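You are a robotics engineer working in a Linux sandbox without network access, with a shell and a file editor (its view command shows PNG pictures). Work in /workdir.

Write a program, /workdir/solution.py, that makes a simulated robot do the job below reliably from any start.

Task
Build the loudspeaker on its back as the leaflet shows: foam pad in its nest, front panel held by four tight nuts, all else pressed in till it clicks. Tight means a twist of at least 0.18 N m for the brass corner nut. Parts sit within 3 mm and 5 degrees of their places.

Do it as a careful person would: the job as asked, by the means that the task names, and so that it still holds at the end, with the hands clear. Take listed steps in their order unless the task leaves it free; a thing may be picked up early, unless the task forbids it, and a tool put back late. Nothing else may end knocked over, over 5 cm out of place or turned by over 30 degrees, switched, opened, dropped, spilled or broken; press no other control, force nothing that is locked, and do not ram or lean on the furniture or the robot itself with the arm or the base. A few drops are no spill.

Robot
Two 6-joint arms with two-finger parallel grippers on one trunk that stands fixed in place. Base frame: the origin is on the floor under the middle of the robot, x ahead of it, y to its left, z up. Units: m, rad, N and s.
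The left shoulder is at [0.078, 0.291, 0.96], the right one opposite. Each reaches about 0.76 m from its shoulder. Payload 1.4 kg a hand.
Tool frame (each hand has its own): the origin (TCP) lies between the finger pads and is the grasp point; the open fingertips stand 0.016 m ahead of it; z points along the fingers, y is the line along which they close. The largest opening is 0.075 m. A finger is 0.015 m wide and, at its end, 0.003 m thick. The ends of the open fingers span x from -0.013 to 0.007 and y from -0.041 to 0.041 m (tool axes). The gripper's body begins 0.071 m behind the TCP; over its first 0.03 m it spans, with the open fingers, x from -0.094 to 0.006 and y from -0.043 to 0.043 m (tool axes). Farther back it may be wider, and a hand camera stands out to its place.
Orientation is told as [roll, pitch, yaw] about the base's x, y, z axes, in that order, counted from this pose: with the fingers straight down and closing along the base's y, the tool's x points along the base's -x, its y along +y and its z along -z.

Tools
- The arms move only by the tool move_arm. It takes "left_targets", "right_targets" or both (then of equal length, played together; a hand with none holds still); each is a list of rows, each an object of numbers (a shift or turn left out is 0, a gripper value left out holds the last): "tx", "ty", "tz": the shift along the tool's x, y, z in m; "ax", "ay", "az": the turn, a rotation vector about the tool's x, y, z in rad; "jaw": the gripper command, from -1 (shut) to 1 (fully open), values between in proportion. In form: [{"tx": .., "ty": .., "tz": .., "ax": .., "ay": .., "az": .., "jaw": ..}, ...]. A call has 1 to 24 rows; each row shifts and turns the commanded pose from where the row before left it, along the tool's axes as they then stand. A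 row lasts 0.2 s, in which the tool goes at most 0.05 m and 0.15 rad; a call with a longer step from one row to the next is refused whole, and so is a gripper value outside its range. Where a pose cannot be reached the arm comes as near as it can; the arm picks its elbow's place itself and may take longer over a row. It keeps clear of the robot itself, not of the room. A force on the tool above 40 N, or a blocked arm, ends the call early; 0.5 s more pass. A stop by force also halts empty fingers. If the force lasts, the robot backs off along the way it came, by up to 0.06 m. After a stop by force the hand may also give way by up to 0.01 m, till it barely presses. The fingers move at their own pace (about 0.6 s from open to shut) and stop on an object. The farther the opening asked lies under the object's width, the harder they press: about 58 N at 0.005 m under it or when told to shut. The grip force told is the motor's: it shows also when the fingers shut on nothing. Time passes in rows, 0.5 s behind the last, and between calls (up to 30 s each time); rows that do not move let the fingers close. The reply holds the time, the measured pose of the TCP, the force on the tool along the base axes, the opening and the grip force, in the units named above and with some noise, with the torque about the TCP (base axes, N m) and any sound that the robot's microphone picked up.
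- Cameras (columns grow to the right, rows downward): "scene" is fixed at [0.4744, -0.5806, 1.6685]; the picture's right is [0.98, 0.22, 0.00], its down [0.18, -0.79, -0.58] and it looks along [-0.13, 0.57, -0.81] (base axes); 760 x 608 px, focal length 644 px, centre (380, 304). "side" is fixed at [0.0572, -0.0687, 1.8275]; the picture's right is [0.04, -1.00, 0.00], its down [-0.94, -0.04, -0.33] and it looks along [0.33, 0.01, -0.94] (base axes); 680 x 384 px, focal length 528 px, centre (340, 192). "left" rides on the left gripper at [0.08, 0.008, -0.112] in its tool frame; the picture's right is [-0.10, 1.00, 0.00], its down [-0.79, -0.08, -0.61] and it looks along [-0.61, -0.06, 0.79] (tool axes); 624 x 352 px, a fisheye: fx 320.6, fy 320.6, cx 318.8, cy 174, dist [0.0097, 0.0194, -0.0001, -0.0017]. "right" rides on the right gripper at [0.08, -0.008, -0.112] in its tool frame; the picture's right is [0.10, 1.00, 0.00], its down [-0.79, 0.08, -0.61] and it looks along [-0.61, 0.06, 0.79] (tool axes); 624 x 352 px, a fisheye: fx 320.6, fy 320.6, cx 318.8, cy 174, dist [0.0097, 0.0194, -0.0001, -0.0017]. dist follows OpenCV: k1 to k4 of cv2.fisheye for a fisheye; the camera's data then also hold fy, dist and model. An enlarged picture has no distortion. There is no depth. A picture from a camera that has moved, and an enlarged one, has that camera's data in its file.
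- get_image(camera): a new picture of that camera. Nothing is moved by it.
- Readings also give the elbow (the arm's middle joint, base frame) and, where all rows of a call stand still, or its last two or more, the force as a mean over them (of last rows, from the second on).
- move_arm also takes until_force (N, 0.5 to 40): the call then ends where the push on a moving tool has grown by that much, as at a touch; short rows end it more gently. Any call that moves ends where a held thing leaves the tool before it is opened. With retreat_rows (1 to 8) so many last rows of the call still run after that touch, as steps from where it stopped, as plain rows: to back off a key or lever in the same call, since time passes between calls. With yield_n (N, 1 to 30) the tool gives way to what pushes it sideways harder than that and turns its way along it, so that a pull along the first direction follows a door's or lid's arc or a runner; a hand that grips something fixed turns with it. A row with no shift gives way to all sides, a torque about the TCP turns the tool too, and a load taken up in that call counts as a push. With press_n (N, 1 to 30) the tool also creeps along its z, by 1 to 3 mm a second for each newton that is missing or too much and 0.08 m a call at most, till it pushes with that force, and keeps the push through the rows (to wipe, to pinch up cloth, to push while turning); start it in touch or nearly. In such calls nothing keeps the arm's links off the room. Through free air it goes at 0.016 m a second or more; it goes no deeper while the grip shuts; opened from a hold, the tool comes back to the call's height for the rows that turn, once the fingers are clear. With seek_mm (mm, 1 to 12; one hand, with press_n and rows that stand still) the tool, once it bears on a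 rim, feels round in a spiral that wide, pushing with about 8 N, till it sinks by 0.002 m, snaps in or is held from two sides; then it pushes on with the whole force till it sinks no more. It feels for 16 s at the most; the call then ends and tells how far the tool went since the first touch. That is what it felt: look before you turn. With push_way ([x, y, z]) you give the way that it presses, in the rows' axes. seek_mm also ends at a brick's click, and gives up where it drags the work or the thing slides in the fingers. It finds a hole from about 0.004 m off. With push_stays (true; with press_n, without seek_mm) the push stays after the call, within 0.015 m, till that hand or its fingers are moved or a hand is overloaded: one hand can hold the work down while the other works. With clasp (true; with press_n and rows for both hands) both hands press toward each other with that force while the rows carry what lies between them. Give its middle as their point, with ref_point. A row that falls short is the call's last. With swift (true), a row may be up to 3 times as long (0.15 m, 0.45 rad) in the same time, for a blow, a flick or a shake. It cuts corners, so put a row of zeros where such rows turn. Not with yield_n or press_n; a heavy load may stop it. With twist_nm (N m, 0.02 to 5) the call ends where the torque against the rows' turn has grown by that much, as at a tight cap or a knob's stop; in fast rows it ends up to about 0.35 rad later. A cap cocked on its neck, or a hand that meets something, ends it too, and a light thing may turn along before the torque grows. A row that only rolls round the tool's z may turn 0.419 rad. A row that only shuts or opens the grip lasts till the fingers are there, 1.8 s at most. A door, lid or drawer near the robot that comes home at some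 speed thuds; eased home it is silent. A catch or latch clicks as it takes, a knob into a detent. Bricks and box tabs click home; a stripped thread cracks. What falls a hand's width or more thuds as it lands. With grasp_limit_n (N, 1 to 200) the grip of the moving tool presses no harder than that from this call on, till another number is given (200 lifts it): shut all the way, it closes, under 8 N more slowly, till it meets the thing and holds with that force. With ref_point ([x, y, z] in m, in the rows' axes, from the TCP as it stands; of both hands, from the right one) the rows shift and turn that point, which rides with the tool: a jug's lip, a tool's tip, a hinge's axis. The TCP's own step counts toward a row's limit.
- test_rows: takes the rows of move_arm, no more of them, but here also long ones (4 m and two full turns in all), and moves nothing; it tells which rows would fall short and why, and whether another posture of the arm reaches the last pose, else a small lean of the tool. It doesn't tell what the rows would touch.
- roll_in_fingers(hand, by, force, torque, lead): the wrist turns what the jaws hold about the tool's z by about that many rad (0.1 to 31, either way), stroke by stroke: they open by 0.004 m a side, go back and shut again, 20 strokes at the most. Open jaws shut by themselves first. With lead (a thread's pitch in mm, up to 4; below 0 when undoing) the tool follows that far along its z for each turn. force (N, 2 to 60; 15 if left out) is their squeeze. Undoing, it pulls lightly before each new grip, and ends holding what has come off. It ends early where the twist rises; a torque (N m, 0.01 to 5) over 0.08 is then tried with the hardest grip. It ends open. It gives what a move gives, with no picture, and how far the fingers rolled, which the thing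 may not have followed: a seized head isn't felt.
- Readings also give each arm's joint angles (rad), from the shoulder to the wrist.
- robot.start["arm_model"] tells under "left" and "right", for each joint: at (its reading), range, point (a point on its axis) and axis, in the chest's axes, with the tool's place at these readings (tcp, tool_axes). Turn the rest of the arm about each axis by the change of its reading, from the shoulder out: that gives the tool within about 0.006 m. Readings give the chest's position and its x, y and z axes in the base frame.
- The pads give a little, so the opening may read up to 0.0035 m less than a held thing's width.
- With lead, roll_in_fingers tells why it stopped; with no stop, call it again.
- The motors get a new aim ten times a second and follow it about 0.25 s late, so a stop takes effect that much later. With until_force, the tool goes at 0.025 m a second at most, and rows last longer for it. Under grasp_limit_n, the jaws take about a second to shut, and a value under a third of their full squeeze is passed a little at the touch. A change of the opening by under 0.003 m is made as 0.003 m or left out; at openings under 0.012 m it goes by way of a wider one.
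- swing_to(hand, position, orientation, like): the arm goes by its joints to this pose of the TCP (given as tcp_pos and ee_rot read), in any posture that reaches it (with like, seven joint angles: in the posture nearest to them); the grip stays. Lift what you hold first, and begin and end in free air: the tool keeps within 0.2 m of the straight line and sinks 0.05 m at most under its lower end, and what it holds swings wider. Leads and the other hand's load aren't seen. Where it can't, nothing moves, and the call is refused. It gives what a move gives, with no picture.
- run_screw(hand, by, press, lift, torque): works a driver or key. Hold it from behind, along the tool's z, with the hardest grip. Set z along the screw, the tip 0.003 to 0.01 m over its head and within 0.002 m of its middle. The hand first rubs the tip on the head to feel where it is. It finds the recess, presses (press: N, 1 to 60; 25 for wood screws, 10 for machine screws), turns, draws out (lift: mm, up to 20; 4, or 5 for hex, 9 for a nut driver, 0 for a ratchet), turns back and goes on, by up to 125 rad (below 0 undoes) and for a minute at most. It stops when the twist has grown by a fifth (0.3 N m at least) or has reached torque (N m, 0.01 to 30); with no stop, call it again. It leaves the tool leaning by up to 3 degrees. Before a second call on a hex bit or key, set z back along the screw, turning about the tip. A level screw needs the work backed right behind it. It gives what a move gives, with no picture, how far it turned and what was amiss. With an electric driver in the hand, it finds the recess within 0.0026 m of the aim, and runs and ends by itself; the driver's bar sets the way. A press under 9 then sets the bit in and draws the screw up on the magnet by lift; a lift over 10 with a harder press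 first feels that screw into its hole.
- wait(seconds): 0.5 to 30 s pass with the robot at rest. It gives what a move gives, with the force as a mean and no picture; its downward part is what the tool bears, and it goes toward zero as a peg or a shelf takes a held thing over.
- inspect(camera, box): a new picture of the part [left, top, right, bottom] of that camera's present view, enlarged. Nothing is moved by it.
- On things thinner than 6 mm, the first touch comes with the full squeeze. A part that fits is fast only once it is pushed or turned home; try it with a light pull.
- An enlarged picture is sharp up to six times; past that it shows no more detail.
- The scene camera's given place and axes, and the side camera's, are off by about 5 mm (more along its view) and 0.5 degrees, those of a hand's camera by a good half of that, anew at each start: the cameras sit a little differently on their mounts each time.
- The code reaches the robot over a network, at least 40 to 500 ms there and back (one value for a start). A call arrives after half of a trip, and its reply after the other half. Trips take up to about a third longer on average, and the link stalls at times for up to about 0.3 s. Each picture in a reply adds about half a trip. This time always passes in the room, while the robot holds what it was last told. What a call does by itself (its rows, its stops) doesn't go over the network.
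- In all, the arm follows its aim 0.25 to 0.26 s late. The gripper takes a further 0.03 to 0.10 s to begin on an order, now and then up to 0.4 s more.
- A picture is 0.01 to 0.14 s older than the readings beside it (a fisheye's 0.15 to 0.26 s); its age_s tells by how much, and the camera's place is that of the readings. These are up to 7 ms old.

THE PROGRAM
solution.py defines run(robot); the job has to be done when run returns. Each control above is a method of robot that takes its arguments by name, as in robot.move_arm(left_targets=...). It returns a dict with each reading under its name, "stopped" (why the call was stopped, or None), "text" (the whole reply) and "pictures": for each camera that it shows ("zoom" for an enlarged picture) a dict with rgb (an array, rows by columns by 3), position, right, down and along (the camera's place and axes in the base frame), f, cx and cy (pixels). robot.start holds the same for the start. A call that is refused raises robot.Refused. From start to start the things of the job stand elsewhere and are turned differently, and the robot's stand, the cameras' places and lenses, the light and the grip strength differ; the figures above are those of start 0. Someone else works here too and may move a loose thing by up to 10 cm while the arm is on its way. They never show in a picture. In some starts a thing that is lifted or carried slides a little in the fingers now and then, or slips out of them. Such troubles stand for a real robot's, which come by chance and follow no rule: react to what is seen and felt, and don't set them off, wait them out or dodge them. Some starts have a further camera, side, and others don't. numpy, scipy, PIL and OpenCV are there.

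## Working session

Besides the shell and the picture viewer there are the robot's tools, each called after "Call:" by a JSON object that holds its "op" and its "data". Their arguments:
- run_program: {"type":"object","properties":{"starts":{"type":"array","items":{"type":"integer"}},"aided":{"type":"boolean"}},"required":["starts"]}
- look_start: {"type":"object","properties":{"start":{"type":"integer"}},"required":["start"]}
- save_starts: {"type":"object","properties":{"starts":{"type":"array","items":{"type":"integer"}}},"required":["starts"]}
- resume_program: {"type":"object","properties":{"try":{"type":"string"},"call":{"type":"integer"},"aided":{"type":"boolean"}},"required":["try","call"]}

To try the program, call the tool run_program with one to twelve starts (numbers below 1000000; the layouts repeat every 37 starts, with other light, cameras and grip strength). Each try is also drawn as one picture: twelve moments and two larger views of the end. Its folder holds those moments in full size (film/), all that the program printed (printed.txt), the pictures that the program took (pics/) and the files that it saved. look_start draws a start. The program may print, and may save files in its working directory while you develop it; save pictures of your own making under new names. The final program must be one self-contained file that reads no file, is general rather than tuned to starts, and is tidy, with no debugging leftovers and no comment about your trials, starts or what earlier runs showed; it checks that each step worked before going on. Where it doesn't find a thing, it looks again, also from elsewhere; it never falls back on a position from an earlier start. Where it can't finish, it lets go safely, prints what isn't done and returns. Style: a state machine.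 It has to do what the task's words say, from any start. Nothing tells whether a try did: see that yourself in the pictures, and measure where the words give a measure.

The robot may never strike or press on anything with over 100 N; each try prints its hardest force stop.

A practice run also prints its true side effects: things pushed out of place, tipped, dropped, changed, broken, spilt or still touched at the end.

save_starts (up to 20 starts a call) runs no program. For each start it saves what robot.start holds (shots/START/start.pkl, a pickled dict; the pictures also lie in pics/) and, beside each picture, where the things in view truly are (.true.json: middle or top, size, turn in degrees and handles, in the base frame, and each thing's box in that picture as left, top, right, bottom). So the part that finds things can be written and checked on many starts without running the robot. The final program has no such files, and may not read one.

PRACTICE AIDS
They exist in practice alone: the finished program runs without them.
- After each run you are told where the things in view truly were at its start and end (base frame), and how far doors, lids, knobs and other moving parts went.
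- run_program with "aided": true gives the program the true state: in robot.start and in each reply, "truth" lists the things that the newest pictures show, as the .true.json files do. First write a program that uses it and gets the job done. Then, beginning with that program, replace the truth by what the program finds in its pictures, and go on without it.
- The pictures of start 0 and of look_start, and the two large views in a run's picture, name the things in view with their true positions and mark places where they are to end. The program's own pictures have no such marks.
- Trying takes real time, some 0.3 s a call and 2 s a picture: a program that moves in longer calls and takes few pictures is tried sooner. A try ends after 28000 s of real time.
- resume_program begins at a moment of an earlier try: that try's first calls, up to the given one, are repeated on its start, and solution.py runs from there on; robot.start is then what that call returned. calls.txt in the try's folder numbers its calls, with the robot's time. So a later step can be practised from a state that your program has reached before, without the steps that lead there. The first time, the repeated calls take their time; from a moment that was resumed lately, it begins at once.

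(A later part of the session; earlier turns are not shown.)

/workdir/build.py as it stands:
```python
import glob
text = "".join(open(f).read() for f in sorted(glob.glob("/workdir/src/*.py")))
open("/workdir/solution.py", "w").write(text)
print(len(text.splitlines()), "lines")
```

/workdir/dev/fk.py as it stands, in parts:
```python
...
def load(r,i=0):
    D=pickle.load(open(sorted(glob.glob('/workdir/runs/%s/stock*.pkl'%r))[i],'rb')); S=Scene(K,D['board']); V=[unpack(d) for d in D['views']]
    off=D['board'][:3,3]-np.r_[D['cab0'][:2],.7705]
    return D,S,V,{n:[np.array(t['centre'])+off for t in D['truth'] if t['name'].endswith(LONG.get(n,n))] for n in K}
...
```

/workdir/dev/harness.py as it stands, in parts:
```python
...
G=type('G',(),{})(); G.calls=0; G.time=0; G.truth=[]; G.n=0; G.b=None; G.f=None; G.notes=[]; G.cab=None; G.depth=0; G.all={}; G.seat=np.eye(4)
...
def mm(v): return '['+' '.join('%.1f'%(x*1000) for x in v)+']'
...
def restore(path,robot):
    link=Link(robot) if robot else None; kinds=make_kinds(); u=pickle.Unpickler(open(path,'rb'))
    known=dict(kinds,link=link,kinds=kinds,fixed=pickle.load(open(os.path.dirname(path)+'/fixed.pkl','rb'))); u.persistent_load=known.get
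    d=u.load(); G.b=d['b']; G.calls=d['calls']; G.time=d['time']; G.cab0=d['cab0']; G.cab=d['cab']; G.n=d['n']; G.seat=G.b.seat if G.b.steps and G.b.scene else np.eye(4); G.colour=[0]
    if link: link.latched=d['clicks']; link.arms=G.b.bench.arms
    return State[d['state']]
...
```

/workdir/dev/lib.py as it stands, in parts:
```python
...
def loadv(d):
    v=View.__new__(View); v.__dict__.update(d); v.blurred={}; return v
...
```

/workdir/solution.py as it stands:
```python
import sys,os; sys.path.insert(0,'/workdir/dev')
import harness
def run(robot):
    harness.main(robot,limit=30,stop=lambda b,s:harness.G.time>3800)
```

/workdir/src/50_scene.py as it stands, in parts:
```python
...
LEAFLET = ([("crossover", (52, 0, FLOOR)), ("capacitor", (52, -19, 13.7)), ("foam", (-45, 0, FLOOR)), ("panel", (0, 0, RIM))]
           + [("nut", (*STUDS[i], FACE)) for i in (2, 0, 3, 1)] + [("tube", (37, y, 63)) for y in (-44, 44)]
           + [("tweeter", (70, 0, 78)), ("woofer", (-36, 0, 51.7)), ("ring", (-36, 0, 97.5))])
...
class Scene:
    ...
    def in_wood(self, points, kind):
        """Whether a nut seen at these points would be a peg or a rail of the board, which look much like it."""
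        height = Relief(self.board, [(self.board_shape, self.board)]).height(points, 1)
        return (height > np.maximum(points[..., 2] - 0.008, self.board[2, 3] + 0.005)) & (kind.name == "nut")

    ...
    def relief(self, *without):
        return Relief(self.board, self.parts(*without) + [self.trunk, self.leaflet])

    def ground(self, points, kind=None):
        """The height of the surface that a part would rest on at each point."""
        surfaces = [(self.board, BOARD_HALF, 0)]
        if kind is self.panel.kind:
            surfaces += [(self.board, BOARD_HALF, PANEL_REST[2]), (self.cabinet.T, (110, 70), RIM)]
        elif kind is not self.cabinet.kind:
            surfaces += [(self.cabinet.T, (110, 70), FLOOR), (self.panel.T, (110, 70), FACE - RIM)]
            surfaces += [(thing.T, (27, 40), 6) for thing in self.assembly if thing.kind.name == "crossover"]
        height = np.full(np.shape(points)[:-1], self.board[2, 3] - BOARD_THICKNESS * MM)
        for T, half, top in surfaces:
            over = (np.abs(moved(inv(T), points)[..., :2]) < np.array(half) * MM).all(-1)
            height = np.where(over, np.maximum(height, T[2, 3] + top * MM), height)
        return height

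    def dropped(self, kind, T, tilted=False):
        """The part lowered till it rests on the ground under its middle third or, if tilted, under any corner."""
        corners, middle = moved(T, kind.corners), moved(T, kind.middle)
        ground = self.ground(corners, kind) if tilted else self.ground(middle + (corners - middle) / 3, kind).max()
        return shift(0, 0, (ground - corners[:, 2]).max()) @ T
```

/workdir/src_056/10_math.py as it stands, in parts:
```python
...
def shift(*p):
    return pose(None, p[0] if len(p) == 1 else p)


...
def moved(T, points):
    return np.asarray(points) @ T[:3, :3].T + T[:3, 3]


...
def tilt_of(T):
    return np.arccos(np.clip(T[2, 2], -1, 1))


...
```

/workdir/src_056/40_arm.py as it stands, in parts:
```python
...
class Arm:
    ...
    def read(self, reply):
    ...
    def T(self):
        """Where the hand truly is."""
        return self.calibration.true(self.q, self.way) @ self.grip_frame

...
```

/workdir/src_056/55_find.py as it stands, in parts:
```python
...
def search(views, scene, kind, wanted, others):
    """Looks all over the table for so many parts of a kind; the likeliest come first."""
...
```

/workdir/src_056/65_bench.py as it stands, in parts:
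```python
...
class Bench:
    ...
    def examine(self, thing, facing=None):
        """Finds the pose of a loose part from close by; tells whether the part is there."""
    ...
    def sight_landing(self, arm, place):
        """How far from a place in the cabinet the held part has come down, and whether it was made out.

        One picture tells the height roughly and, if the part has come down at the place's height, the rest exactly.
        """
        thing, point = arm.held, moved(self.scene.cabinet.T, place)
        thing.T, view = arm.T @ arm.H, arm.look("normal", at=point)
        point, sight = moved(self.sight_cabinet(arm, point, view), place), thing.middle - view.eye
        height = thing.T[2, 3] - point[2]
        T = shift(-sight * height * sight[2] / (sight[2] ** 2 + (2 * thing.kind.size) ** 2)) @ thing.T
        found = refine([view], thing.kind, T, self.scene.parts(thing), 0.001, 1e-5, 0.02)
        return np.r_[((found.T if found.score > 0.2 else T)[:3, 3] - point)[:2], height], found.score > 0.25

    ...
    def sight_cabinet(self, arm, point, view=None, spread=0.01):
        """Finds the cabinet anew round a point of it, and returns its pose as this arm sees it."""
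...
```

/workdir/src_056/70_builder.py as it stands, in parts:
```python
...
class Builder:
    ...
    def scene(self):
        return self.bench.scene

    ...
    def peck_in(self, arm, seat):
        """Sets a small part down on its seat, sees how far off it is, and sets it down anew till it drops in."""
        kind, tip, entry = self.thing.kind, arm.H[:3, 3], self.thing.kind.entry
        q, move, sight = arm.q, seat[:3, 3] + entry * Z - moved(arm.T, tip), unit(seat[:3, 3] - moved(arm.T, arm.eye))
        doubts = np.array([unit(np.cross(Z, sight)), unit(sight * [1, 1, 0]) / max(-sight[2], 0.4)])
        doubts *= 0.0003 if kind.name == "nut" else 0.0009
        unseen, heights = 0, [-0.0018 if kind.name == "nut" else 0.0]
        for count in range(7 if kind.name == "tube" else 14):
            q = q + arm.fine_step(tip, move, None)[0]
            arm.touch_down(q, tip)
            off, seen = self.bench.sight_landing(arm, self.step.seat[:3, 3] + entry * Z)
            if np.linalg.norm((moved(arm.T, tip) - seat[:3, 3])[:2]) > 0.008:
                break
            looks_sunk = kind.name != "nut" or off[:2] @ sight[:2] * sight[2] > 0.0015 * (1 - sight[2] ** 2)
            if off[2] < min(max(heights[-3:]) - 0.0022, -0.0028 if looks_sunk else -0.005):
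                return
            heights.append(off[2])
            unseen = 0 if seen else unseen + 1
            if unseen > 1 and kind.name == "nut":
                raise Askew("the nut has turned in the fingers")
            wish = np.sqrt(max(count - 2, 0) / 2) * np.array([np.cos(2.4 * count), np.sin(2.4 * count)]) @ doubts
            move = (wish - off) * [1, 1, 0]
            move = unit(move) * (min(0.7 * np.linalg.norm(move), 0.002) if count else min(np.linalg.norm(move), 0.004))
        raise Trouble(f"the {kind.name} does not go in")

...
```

```bash
cd /workdir && sed -n 150,330p src/40_arm.py
```

```text
    def __init__(self, robot):
        self.robot, self.start, self.latched, self.arms = robot, robot.start, False, []

    def __call__(self, control, **arguments):
        try:
            reply = getattr(self.robot, control)(**arguments)
        except self.robot.Refused as refusal:
            raise Stopped(str(refusal)) from None
        for sound in re.findall("snap|click|pop", " ".join(re.findall("^heard.*", reply["text"], re.MULTILINE))):
            self.latched = sound != "pop"
        return reply


# A moving joint trails its command by its sag plus or minus its play (rad); both are learnt on the way.
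USUAL_SAG = np.array([0, -3.5, -3, 0, 0, 0]) * 1e-3
USUAL_PLAY = np.array([7.5, 25, 14, 16, 12.5, 13]) * 1e-3
WRIST_LAG, BREAKAWAY = np.array([0, 0, 0, 0.45, 0.45, 0.45]), 0.04
LIFT, FINE_JOINTS = 1, [1, 3, 4, 5]
STILL = np.zeros(6)
ZOOMS = {"wide": 210, "normal": 160, "close": 100}


def jaw(opening):
    return float(np.clip(2 * opening / MAX_OPENING - 1, -1, 1))


class Arm:
    """Moves one arm by its joints, allowing for their friction, and takes pictures with its camera."""

    def __init__(self, link, side):
        self.link, self.side, self.sign = link, side, 1 if side == "left" else -1
        link.arms.append(self)
        self.chain = Chain(link.start, side)
        self.calibration = Calibration(self.chain)
        self.q = None
        self.read(link.start)
        self.aim, self.way, self.adrift = self.q.copy(), STILL, True
        self.sag, self.play_width = USUAL_SAG.copy(), USUAL_PLAY.copy()
        picture = link.start["pictures"][side]
        self.camera = inv(self.reading) @ View(picture).T
        self.lens = picture["f"], picture["cx"], picture["cy"], np.array(picture["rgb"].shape[1::-1])
        self.grip_frame, self.finger_doubt, self.barred = np.eye(4), 6.0, []
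        self.held, self.H = None, None

    def read(self, reply):
        side = self.side
        self.reading = pose(Rotation.from_euler("xyz", reply[f"{side}_ee_rot"]).as_matrix() @ FINGERS_DOWN,
                            reply[f"{side}_tcp_pos"])
        before, self.q = self.q, self.chain.exact(self.reading)
        if before is not None:
            pulled = self.aim - self.q - self.lead(STILL)
            self.way = np.where((np.abs(self.q - before) > 0.002) | (np.abs(pulled) > 0.7 * self.play_width),
                                np.sign(pulled), self.way)
        self.force, self.torque = np.array(reply[f"{side}_force"]), np.array(reply[f"{side}_ft_torque"])
        self.opening = reply[f"{side}_gripper_width"]

    @property
    def T(self):
        """Where the hand truly is."""
        return self.calibration.true(self.q, self.way) @ self.grip_frame

    @property
    def eye(self):
        """The camera's place in the hand's axes."""
        return (inv(self.grip_frame) @ self.camera)[:3, 3]

    def hulls(self):
        """Boxes round the arm's links."""
        joints = np.vstack([self.chain.links(self.q)[1][1:], moved(self.T, [self.eye, -0.04 * (X + Z)])])
        cube = 0.05 * grid((-1, 1), (-1, 1), (-1, 1))
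        return [np.vstack([a + cube, b + cube]) for a, b in zip(joints, joints[1:])]

    def joints(self, T, way=STILL):
        return self.calibration.joints(T @ inv(self.grip_frame), way)

    def rates(self, point):
        """How a point of the hand (tool axes) shifts and turns with each joint."""
        T, J = self.chain.jacobian(self.q)
        return np.vstack([J[:3] + np.cross(J[3:].T, T[:3, :3] @ point).T, J[3:]])

    def bearing(self, force, point=np.zeros(3)):
        """How far the commands must lead the joints for the hand to push with this force at this point."""
        return self.rates(point)[:3].T @ force / STIFFNESS

    def lead(self, way):
        return self.sag + way * self.play_width + self.bearing(self.calibration.load * Z)

    def rows(self, aims, pace):
        """Rows for move_arm along straight lines in joint space, each with the aim that it ends at."""
        rows = []
        for last, aim in zip([self.aim] + aims, aims):
            count, size = 1, np.inf
            while size > pace:
                path = np.linspace(last, aim, count + 1)
                poses = np.array([self.chain.links(q)[0] for q in path])
                steps = inv(poses[:-1]) @ poses[1:]
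                shifts, turns = steps[:, :3, 3], rotvec(steps[:, :3, :3])
                size = max(np.linalg.norm(shifts, axis=1).max() / 0.048, np.linalg.norm(turns, axis=1).max() / 0.145,
                           np.abs(aim - last).max() / count / 0.17)
                count = max(count + 1, int(count * size / pace))
            rows += [(q, dict(zip(("tx", "ty", "tz", "ax", "ay", "az"), values)))
                     for q, values in zip(path[1:], np.c_[shifts, turns].tolist())]
        return rows

    def send(self, rows, **options):
        """Plays the rows. A stop sets the commands of both arms back to where they are; a pose out of reach does not."""
        for first in range(0, len(rows), 24):
            batch = rows[first:first + 24]
            reply = self.link("move_arm", **{f"{self.side}_targets": [row for _, row in batch]}, **options)
            self.aim = batch[-1][0]
            self.read(reply)
            if reply["stopped"]:
                for arm in self.link.arms:
                    arm.read(reply)
                    arm.aim, arm.adrift = arm.q + arm.lead(STILL), True
                raise Stopped(reply["stopped"])
            if "out of reach" in reply["text"]:
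                self.aim, self.adrift = self.q + self.lead(STILL), True
                self.anchor()
                raise OutOfReach("a pose is out of the arm's reach")

    def play(self, aims, rest=0, pace=1.0, opening=None, **options):
        """Commands the joints through the aims, then rests; the fingers set out for the opening at once."""
        rows = self.rows(list(aims) + [aims[-1]] * rest, pace)
        if opening is not None:
            rows[0][1]["jaw"] = jaw(opening)
        self.send(rows, **options)

    def anchor(self):
        """Sets the command anew after a stop, in free air."""
        self.aim = np.clip(self.aim, *(self.chain.range + (0.02, -0.02)).T)
        T = self.chain.links(self.aim)[0]
        angles = Rotation.from_matrix(T[:3, :3] @ FINGERS_DOWN).as_euler("xyz")
        self.read(self.link("swing_to", hand=self.side, position=T[:3, 3].tolist(), orientation=angles.tolist(),
                            like=np.insert(self.aim, 2, 0).tolist()))
        self.adrift = False

    def follow(self, path, rest=2, pace=1.0, free=True, **options):
        """Takes the joints along a path, each command leading its joint by what friction holds back."""
        aims, way, run = [], STILL, STILL
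        for last, q in zip([self.q] + list(path), path):
            step = q - last
            now = np.where(np.abs(step) > 0.0008, np.sign(step), way)
            run, way = np.abs(step) + run * (now == way), now
            if not aims:
                aims.append(last + self.lead(0.8 * way))
            aims.append(q + self.lead(way))
        self.play(aims, rest, pace, **options)
        if free and rest >= 2 and not self.adrift:
            miss = np.where(run > 0.012, np.clip(path[-1] - self.q, -0.015, 0.015), 0)
            self.sag = self.sag + 0.25 * miss + 0.05 * (USUAL_SAG - self.sag)
            self.play_width = np.clip(self.play_width + 0.12 * way * miss, 0.5 * USUAL_PLAY, 2 * USUAL_PLAY)
            if np.abs(self.sag - USUAL_SAG).max() > 0.015:
                self.sag, self.adrift = USUAL_SAG.copy(), True

    def arrive(self, T):
        """Takes the hand slowly down to T, and makes sure that nothing has held it up."""
        self.glide(T, pace=0.3)
        miss = gap(self.T, T)
        if np.linalg.norm(miss[:3]) > 0.009 or np.linalg.norm(miss[3:]) > 0.07:
            raise OutOfReach("something is in the hand's way")

    def glide(self, T, **options):
        """Takes the hand to T on a straight line."""
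        far = gap(self.T, T)
        count = int(max(np.linalg.norm(far[:3]) / 0.016, np.linalg.norm(far[3:]) / 0.08)) + 1
        way = np.sign(self.joints(T) - self.q)
        self.follow([self.joints(P, way) for P in blend(self.T, T, np.arange(1, count + 1) / count)], **options)

    def sweep(self, poses, push=0.0):
        """Aims that take the hand briskly through the poses, pushing down with so many newtons."""
        path = np.array([self.joints(T) for T in poses])
        speeds = np.gradient(path, axis=0)
        ways = np.tanh(speeds / np.abs(speeds).max() / 0.015)
        speeds[[0, -1]] *= [[0.5], [0]]
        return [q + self.lead(way) + WRIST_LAG * speed + self.bearing(-Z * push) for q, way, speed in zip(path, ways, speeds)]

    def lifted(self, q, height):
        """The joints with the hand higher: straight up as far as the arm reaches, then by the shoulder alone."""
        T, heights = self.chain.links(q)[0], np.linspace(height, 0, 9)
```

```bash
cd /workdir && sed -n 200,240p src/55_find.py; grep -h "blocked" runs/0[45]*/log.txt | grep TROUBLE | wc -l; python3 - <<'E'
def sub(p,a,b):
    s=open(p).read(); assert s.count(a)==1,(a,s.count(a)); open(p,'w').write(s.replace(a,b))
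sub('src/50_scene.py','''        """The height of the surface that a part would rest on at each point."""''','''        """The height of the surface that a part would rest on at each point; the woofer sinks into its hole."""''')
sub('src/50_scene.py','''np.maximum(height, T[2, 3] + top * MM), height)
        return height
''','''np.maximum(height, T[2, 3] + top * MM), height)
        if kind is self.kinds["woofer"] and self.panel.seated:
            seat = moved(self.cabinet.T, np.array(dict(LEAFLET)["woofer"]) * MM)
            height = np.where(np.linalg.norm((points - seat)[..., :2], axis=-1) < HOLES[0][2] * MM, seat[2], height)
        return height
''')
sub('src/70_builder.py','[-0.0018 if kind.name == "nut" else 0.0]','[-0.0011 if kind.name == "nut" else 0.0]')
sub('src/65_bench.py','moved(self.sight_cabinet(arm, point, view), place)','moved(self.sight_cabinet(arm, point, view, 0.002), place)')
sub('src/40_arm.py','''            self.read(reply)
            if reply["stopped"]:''','''            self.read(reply)
            if "leant on" in reply["text"]:
                self.barred.append(self.T)
            if reply["stopped"]:''')
E
cd dev; grep -ln "v%03d\|v\*.pkl\|v%s" t*.py | tr '\n' ' '; grep -n "sight_cabinet" -A8 harness.py | head -30; cat > t34.py <<'E'
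from harness import *
d='/workdir/runs/057_start71/'
restore(d+'ck1063.pkl',None); b=G.b; S=b.scene; t=b.thing; T0=t.T.copy()
def view(n):
    r=pickle.load(open(d+'v%03d.pkl'%n,'rb'))
    return loadv(dict(rgb=cv2.imdecode(r['png'],1),free=cv2.imdecode(r['free'],0),f=r['f'],centre=r['centre'],T=r['T'])),r
out=[]
print('start',mm(t.middle-b.seat[:3,3]))
for n in (223,224,225,226,228):
    v,r=view(n); G.truth=r['truth']
    for off in ((0,0),(20,0),(-10,30),(0,-30)):
        t.T=S.dropped(t.kind,shift(off[0]*MM,off[1]*MM,0)@T0)
        arm=type('A',(),dict(look=lambda *a,**k:v))(); b.bench.face=lambda *a:arm; G.view=v; G.state='X'
        res=[]; b.bench.note=lambda th,f,v:(res.append(f),True)[1]
        c=time.process_time(); b.bench.examine(t)
        if res: f=res[0]; print(n,off,'%.2f'%f.score,mm(moved(f.T,t.kind.middle)-moved(b.seat,t.kind.middle)),'tilt %.0f'%np.degrees(tilt_of(f.T)),'%.0fs'%(time.process_time()-c))
        else: print(n,off,'none')
S.things.remove(t)
for f in search([view(223)[0],view(224)[0]],S,t.kind,1,S.things): print('search %.2f'%f.score,mm(moved(f.T,t.kind.middle)-moved(b.seat,t.kind.middle)))
E
export OMP_NUM_THREADS=1; python3 t34.py; rm -f log.txt
```

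```text
    worth = [unhidden(view, points, [], blockers).mean() ** 3 * min(view.f / np.linalg.norm(view.eye - spot), 2000)
             * unit(view.eye - spot)[2] for view in views]
    for i in np.argsort(worth)[::-1]:
        if worth[i] > 100 and all(np.linalg.norm(views[i].eye - other.eye) > 0.03 for other in chosen):
            chosen.append(views[i])
    return chosen[:count]


def distinct(kind, sightings):
    """The sightings of different parts, the likeliest first."""
    kept = []
    for sighting in sorted(sightings, key=lambda s: -s.score):
        if all(np.linalg.norm(moved(sighting.T, kind.middle) - moved(other.T, kind.middle)) > 0.018 for other in kept):
            kept.append(sighting)
    return kept


def search(views, scene, kind, wanted, others):
    """Looks all over the table for so many parts of a kind; the likeliest come first."""
    blockers = [thing.part for thing in others]
    spots = moved(scene.board, grid(np.arange(-0.26, 0.27, 0.005), np.arange(-0.56, 0.56, 0.005)))
    spots[:, 2] = scene.ground(spots, kind)
    relief = Relief(scene.board, blockers + [scene.leaflet])
    on_panel = (spots[:, 2] > scene.board[2, 3] + 0.02) & (kind is not scene.panel.kind)
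    free = (relief.height(spots, 3) < spots[:, 2] + 0.003) & ~(on_panel & (relief.height(spots) < spots[:, 2] - 0.003))
    free &= ~scene.in_wood(spots, kind)
    spots, found = spots[free], []
    colour = likeness(views, kind, spots, blockers, np.abs(spots[:, 2] - scene.board[2, 3]) < 0.001, on_panel[free])
    unsearched = colour.copy()
    for _ in range(3 * wanted + 6):
        spot = spots[unsearched.argmax()]
        chosen = best_views(views, spot, blockers, 3)
        if unsearched.max() < max(0.06, 0.2 * colour.max()):
            break
        unsearched[np.linalg.norm(spots - spot, axis=1) < max(0.014, kind.reach / 2)] = 0
        T, score = locate(chosen, scene, kind, spot, blockers, ["level", "tilted", "tumbled"], 0.35) if chosen else (None, 0)
        if score > 0.25 and not scene.in_wood(moved(T, kind.middle), kind):
            off = np.linalg.norm((spots - moved(T, kind.middle))[:, :2], axis=1)
            unsearched[off < kind.size] = 0
            found.append(Sighting(T, (score + colour[off < 0.007].max(initial=0)) / 2))
    return distinct(kind, found)
2
tu.py 99:@wrapm(Bench,'sight_cabinet')
100-def _(old,self,arm,point,*a):
101-    T0=self.scene.cabinet.T; parts=[t.part for t in self.scene.assembly]
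102-    try: T=old(self,arm,point,*a)
103-    except Trouble: log('   cabinet FAILED %.2f'%G.fit.score,save(G.view,parts,'cabfail')); raise
104-    m=T@inv(T0); log('   cabinet %.2f/%d'%(G.fit.score,G.fit.count),mm(moved(m,point)-point),mm(rotvec(m[:3,:3])),'total',mm(gap(self.scene.board,T)[[0,1,5]]),'true',mm(np.r_[np.array(G.cab['centre'][:2])-G.cab0[:2],G.cab['yaw']*DEG]) if G.cab else '',save(G.view,[(s,m@P) for s,P in parts],'cab',self.scene.parts(*self.scene.assembly))); return T
105-@wrapm(Bench,'sight_stud')
106-def _(old,self,arm,seat):
107-    r=old(self,arm,seat); log('   stud %.2f/%d'%(G.fit.score,G.fit.count),mm((r-seat)[:3,3])); return r
start [1.4 11.7 74.9]
223 (0, 0) 0.92 [-0.4 9.0 5.7] tilt 10 1s
223 (20, 0) 0.92 [-0.4 9.0 5.7] tilt 10 1s
223 (-10, 30) 0.05 [-7.8 42.8 42.8] tilt 4 1s
223 (0, -30) 0.92 [-0.4 9.0 5.7] tilt 10 1s
224 (0, 0) 0.78 [-3.0 7.2 5.0] tilt 10 1s
224 (20, 0) 0.78 [-3.0 7.2 5.0] tilt 10 1s
224 (-10, 30) 0.05 [-6.6 40.0 42.8] tilt 4 1s
224 (0, -30) 0.78 [-3.0 7.2 5.0] tilt 10 1s
225 (0, 0) 0.91 [-0.6 8.5 6.2] tilt 9 1s
225 (20, 0) 0.91 [-0.6 8.5 6.2] tilt 9 1s
225 (-10, 30) 0.05 [-9.1 41.8 43.0] tilt 4 1s
225 (0, -30) 0.91 [-0.6 8.5 6.2] tilt 9 1s
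226 (0, 0) 0.90 [-1.2 9.0 6.0] tilt 10 1s
226 (20, 0) 0.90 [-1.2 9.0 6.0] tilt 10 1s
226 (-10, 30) 0.31 [-11.2 37.3 49.0] tilt 63 1s
226 (0, -30) 0.90 [-1.2 9.0 6.0] tilt 10 1s
228 (0, 0) 0.90 [-0.1 8.8 6.5] tilt 9 1s
228 (20, 0) 0.90 [-0.1 8.8 6.5] tilt 9 1s
228 (-10, 30) 0.05 [-7.5 42.4 42.9] tilt 4 1s
228 (0, -30) 0.90 [-0.1 8.8 6.5] tilt 9 1s
search 0.24 [177.4 -93.3 -43.9]
search 0.16 [-9.0 184.4 -44.0]
```

```bash
cd /workdir && python3 - <<'E'
def sub(p,a,b):
    s=open(p).read(); assert s.count(a)==1,(a,s.count(a)); open(p,'w').write(s.replace(a,b))
sub('src/55_find.py','''    free = (relief.height(spots, 3) < spots[:, 2] + 0.003) & ~(on_panel & (relief.height(spots) < spots[:, 2] - 0.003))
    free &= ~scene.in_wood(spots, kind)
''','''    falls_through = on_panel & (relief.height(spots) < spots[:, 2] - 0.003) & (kind.name != "woofer")
    free = (relief.height(spots, 3) < spots[:, 2] + 0.003) & ~falls_through & ~scene.in_wood(spots, kind)
''')
E
cd dev; export OMP_NUM_THREADS=1; python3 t34.py | tail -3; rm -f log.txt; cd ..; for s in 64:Lost 66:OutOf; do f=runs/057_start${s%%:*}/log.txt; n=$(grep -n "TROUBLE ${s##*:}" $f | head -1 | cut -d: -f1); sed -n "$((n-9)),$((n+14))p" $f | cut -c1-150; echo; done; grep -n "capacitor" runs/057_start191/log.txt | head -30 | cut -c1-150;  grep -n "capacitor" runs/057_start32/log.txt | head -12 | cut -c1-150
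```

```text
search 0.36 [-0.8 8.7 3.4]
search 0.24 [177.4 -93.3 -43.9]
search 0.16 [-9.0 184.4 -44.0]
LOOK foam c200 t347 u134 r1059
   see foam l -105/-10/-0 0.56 moved [11.5 14.9 -3.7] 89.4deg tilt 5 err [-92.7 -23.6 1.1] y-90 t0 #36
PLAN foam c202 t349 u135 r1063
   plan foam left 3.6 final 0/4/-4 0/0/0 G [-1.0 0.0 27.0] open [72.0 61.0]
PICK foam c202 t349 u135 r1063
   see foam l -0/4/-4 0.25 moved [0.0 0.0 0.0] 0.0deg tilt 5 err [-92.7 -23.6 1.1] y-90 t0 #37
   trim -0/4/-3 [0.6 -0.3 1.0] -> [0.6 -0.3 1.0] 0 calls
   trim -0/4/-3 [0.6 -0.3 1.0] -> [0.6 -0.3 1.0] 0 calls
   jaw 0 -> 0.0
   TROUBLE Lost('the fingers missed the foam')
RECOVER foam c209 t366 u135 r1077
foam: the fingers missed the foam
   jaw 12 -> 11.9
SEARCH foam c213 t372 u135 r1081
   search foam 8 0.63[6.9 334.1 12.8] 0.27[-30.2 26.9 29.2]
   stock cpu 9
LOOK foam c226 t387 u145 r1112
   see foam l -105/-10/-0 0.79 moved [-0.8 -0.1 -0.4] 0.4deg tilt 1 err [2.2 0.9 1.1] y-90 t0 #38
PLAN foam c229 t404 u146 r1125
   plan foam left 3.3 final 0/0/0 0/0/0 G [-1.0 0.0 27.0] open [72.0 61.0]
PICK foam c229 t404 u146 r1125
   see foam l 0/0/1 0.71 moved [0.4 1.2 -0.2] 0.4deg tilt 0 err [1.8 -0.3 0.4] y-90 t0 #39
   trim 0/-0/0 [0.2 0.4 -0.8] -> [0.2 0.4 -0.8] 0 calls
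   trim 0/-0/0 [0.2 0.4 -0.8] -> [0.2 0.4 -0.8] 0 calls

   search capacitor 26 0.72[-102.5 292.3 8.0] 0.19[42.5 -31.7 27.0]
   search nut 26 0.64[-105.4 -188.8 5.2] 0.64[-128.7 -125.4 5.1] 0.58[-104.9 -246.9 5.5] 0.50[-130.8 -299.9 5.4]
   stock cpu 108
LOOK crossover c54 t74 u115 r690
   see tube l -15/-1/0 0.58 moved [-0.3 1.0 -0.2] 0.6deg tilt 102 err [0.9 -0.2 1.6] y163 t106 #1
PLAN crossover c57 t110 u116 r719
   plan tube left 2.7 relay to [-19.9 465.6 13.0] 45/-3/-15 90/-21/0 G [11.1 0.0 5.0] open [46.0 46.0]
PICK crossover c57 t110 u121 r738
   see tube l 45/-3/-14 0.58 moved [0.4 -1.3 -1.2] 2.2deg tilt 104 err [0.5 1.0 2.5] y163 t106 #2
   TROUBLE OutOfReach("a pose is out of the arm's reach")
RECOVER crossover c64 t126 u122 r752
crossover: a pose is out of the arm's reach
   jaw 58 -> 58.1
SEARCH crossover c68 t131 u122 r756
   stock cpu 0
LOOK crossover c84 t153 u123 r782
   see tube l -15/-1/-0 0.57 moved [-0.4 1.2 0.8] 2.5deg tilt 102 err [0.9 -0.1 1.6] y163 t106 #3
PLAN crossover c87 t160 u124 r788
   plan tube right 3.6 relay to [-18.9 -429.0 13.0] 45/-3/-15 45/-21/0 G [11.1 0.0 5.0] open [46.0 46.0]
PICK crossover c87 t160 u128 r793
   see tube r 46/-3/-14 0.60 moved [1.6 -1.2 -1.7] 2.9deg tilt 105 err [-0.6 1.1 3.1] y163 t106 #4
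   trim 46/1/-16 [-2.4 0.6 -0.7] -> [0.0 -0.3 0.4] 2 calls
   trim 46/1/-16 [0.0 -0.3 0.4] -> [0.0 -0.3 0.4] 0 calls
   jaw 0 -> 22.7

31:   search capacitor 26 0.64[182.8 365.0 -2.8] 0.28[40.8 -31.0 22.7]
89:LOOK capacitor c140 t290 u124 r1002
91:   see capacitor l 0/35/0 0.78 moved [-0.5 -2.0 0.3] 0.5deg tilt 90 err [2.4 1.1 0.1] y-31 t90 #15
93:   see capacitor l 45/44/-0 0.60 moved [0.1 -0.8 -0.3] 0.1deg tilt 90 err [2.3 1.9 0.3] y-31 t90 #16
94:PLAN capacitor c148 t305 u125 r1015
95:   plan capacitor left 6.5 relay to [-77.9 447.8 9.3] -31/40/0 -45/-5/-0 G [3.0 11.8 16.0] open [54.0 54.0]
96:PICK capacitor c148 t305 u133 r1024
97:   see capacitor l -31/40/0 0.00 moved [0.0 0.0 0.0] 0.0deg tilt 90 err [53.3 36.9 -0.1] y141 t90 #17
98:LOOK capacitor c152 t321 u133 r1036
99:   see capacitor l -0/34/0 0.00 moved [0.0 0.0 0.0] 0.0deg tilt 90 err [53.3 36.9 -0.1] y141 t90 #18
100:   see capacitor l 45/35/-0 0.01 moved [0.0 0.0 0.0] 0.0deg tilt 90 err [53.3 36.9 -0.1] y141 t90 #19
101:SEARCH capacitor c159 t333 u133 r1046
102:   search capacitor 8 0.63[234.4 400.7 -2.3]
104:LOOK capacitor c174 t352 u135 r1071
106:   see capacitor l 0/44/0 0.77 moved [-1.6 -2.5 -0.4] 2.5deg tilt 90 err [3.1 0.7 0.2] y141 t90 #20
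108:   see capacitor l 30/44/0 0.74 moved [1.4 -0.2 0.6] 0.5deg tilt 90 err [1.7 0.8 -0.4] y141 t90 #21
109:PLAN capacitor c179 t365 u136 r1080
110:   plan failed no way to take the capacitor to its place
111:LOOK capacitor c179 t365 u143 r1088
113:   see capacitor l 1/43/-0 0.77 moved [-0.5 3.3 0.1] 0.9deg tilt 90 err [2.2 -2.4 -0.5] y141 t90 #22
114:PLAN capacitor c181 t376 u144 r1096
115:   plan capacitor left 8.5 relay to [-79.3 449.3 9.6] -24/50/0 -45/5/-0 G [0.9 12.1 16.0] open [54.0 54.0]
116:PICK capacitor c181 t376 u153 r1107
118:   see capacitor l -24/50/1 0.68 moved [1.3 -3.7 -1.6] 2.0deg tilt 91 err [0.8 1.3 1.1] y141 t90 #23
123:   see capacitor l -22/50/2 0.82 moved [1.7 -1.1 1.0] 7.3deg tilt 92 err [-1.5 3.7 0.2] y143 t90 #24
124:SET_DOWN capacitor c193 t406 u153 r1133
127:LOOK capacitor c202 t421 u153 r1152
129:   see capacitor l -90/-10/-0 0.64 moved [-5.5 4.3 -0.7] 4.7deg tilt 90 err [0.7 1.7 0.7] y130 t90 #26
130:PLAN capacitor c205 t426 u153 r1157
131:   plan capacitor left 4.8 relay to [-95.2 319.1 32.2] 40/40/-0 120/-50/0 G [10.5 0.0 32.2] open [38.0 38.0]
29:   search capacitor 24 0.74[173.3 344.4 -2.8] 0.26[38.8 -31.1 17.9]
75:LOOK capacitor c113 t244 u110 r928
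77:   see capacitor l 15/35/0 0.71 moved [-1.5 -0.6 -0.3] 1.9deg tilt 90 err [0.5 0.6 0.6] y-87 t90 #11
79:   see capacitor l 60/44/-1 0.58 moved [-0.1 -0.2 -0.1] 0.2deg tilt 90 err [0.6 0.8 0.6] y-87 t90 #12
81:   see capacitor l -30/44/1 0.77 moved [-0.1 1.3 -0.4] 0.4deg tilt 90 err [0.7 -0.5 1.0] y-87 t90 #13
82:PLAN capacitor c125 t270 u110 r948
83:   plan capacitor left 11.7 relay to [-50.0 319.1 20.1] 2/35/0 -90/5/-0 G [0.9 12.1 16.0] open [54.0 54.0]
84:PICK capacitor c125 t270 u119 r957
86:   see capacitor l 2/35/1 0.78 moved [-1.0 -0.1 -0.4] 0.5deg tilt 90 err [1.7 -0.4 0.4] y-87 t90 #14
90:   see capacitor l 3/35/-0 0.00 moved [0.0 0.0 0.0] 0.0deg tilt 90 err [1.6 0.8 0.4] y103 t90 #15
91:SET_DOWN capacitor c135 t297 u119 r978
94:LOOK capacitor c144 t315 u120 r1004
```

```bash
cd /workdir; ls; ls src; wc -l src/*; python3 build.py; wc -l solution.py; python3 -c "import ast;ast.parse(open('solution.py').read())"; cd dev; python3 names.py | grep -v "unused local"; cd ..; diff -r src_056 src | head -300
```

```text
build.py
dev
pics
runs
shots
solution.py
solution_049.py.txt
solution_056.py.txt
src
src_043
src_044
src_046
src_047
src_048
src_051
src_054
src_056
start0
tools_sum.py
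view
10_math.py
20_vision.py
30_models.py
40_arm.py
50_scene.py
55_find.py
60_plan.py
65_bench.py
70_builder.py
90_main.py
   139 src/10_math.py
   310 src/20_vision.py
   148 src/30_models.py
   455 src/40_arm.py
   258 src/50_scene.py
   240 src/55_find.py
   270 src/60_plan.py
   272 src/65_bench.py
   553 src/70_builder.py
     4 src/90_main.py
  2649 total
2649 lines
2649 solution.py
unused: ['run']
unused methods: ['survey', 'choose', 'slide', 'search', 'plan', 'check', 'stance', 'screw', 'tighten', 'recover', 'finish']
long lines: []
diff -r src_056/30_models.py src/30_models.py
24c24
<     s = Shape().box((270, -900, 0), (600, 900, 95)).box((153, -900, 0), (600, -305, 95))
---
>     s = Shape().box((295, -900, 0), (600, 900, 95)).box((153, -900, 0), (600, -305, 95))
diff -r src_056/40_arm.py src/40_arm.py
261a262,263
>             if "leant on" in reply["text"]:
>                 self.barred.append(self.T)
diff -r src_056/50_scene.py src/50_scene.py
58c58
<     leans, any_lean, all_round = range(-35, 56, 5), range(-135, 136, 5), range(-180, 180, 5)
---
>     leans, any_lean, all_round = range(-35, 56, 5), range(-150, 151, 5), range(-180, 180, 5)
64c64
<         grasps = on_axis((0,), length, (0,), cost=3.0)
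---
>         grasps = on_axis((0,), length, (-5, 0, 5), cost=3.0)
238c238
<         """The height of the surface that a part would rest on at each point."""
---
>         """The height of the surface that a part would rest on at each point; the woofer sinks into its hole."""
248a249,251
>         if kind is self.kinds["woofer"] and self.panel.seated:
>             seat = moved(self.cabinet.T, np.array(dict(LEAFLET)["woofer"]) * MM)
>             height = np.where(np.linalg.norm((points - seat)[..., :2], axis=-1) < HOLES[0][2] * MM, seat[2], height)
diff -r src_056/55_find.py src/55_find.py
224,225c224,225
<     free = (relief.height(spots, 3) < spots[:, 2] + 0.003) & ~(on_panel & (relief.height(spots) < spots[:, 2] - 0.003))
<     free &= ~scene.in_wood(spots, kind)
---
>     falls_through = on_panel & (relief.height(spots) < spots[:, 2] - 0.003) & (kind.name != "woofer")
>     free = (relief.height(spots, 3) < spots[:, 2] + 0.003) & ~falls_through & ~scene.in_wood(spots, kind)
diff -r src_056/60_plan.py src/60_plan.py
5c5
< SPARE_OPENINGS, ASKEW = ((0.022, 0), (0.011, 0.6), (0.004, 5)), np.array([0, 7, -7, 14, -14]) * DEG
---
> SPARE_OPENINGS, ASKEW = ((0.022, 0), (0.011, 0.6), (0.004, 5)), np.arange(-21, 22, 7) * DEG
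diff -r src_056/65_bench.py src/65_bench.py
244c244
<         point, sight = moved(self.sight_cabinet(arm, point, view), place), thing.middle - view.eye
---
>         point, sight = moved(self.sight_cabinet(arm, point, view, 0.002), place), thing.middle - view.eye
diff -r src_056/70_builder.py src/70_builder.py
302c302
<         unseen, heights = 0, [-0.0018 if kind.name == "nut" else 0.0]
---
>         unseen, heights = 0, [-0.0011 if kind.name == "nut" else 0.0]
```

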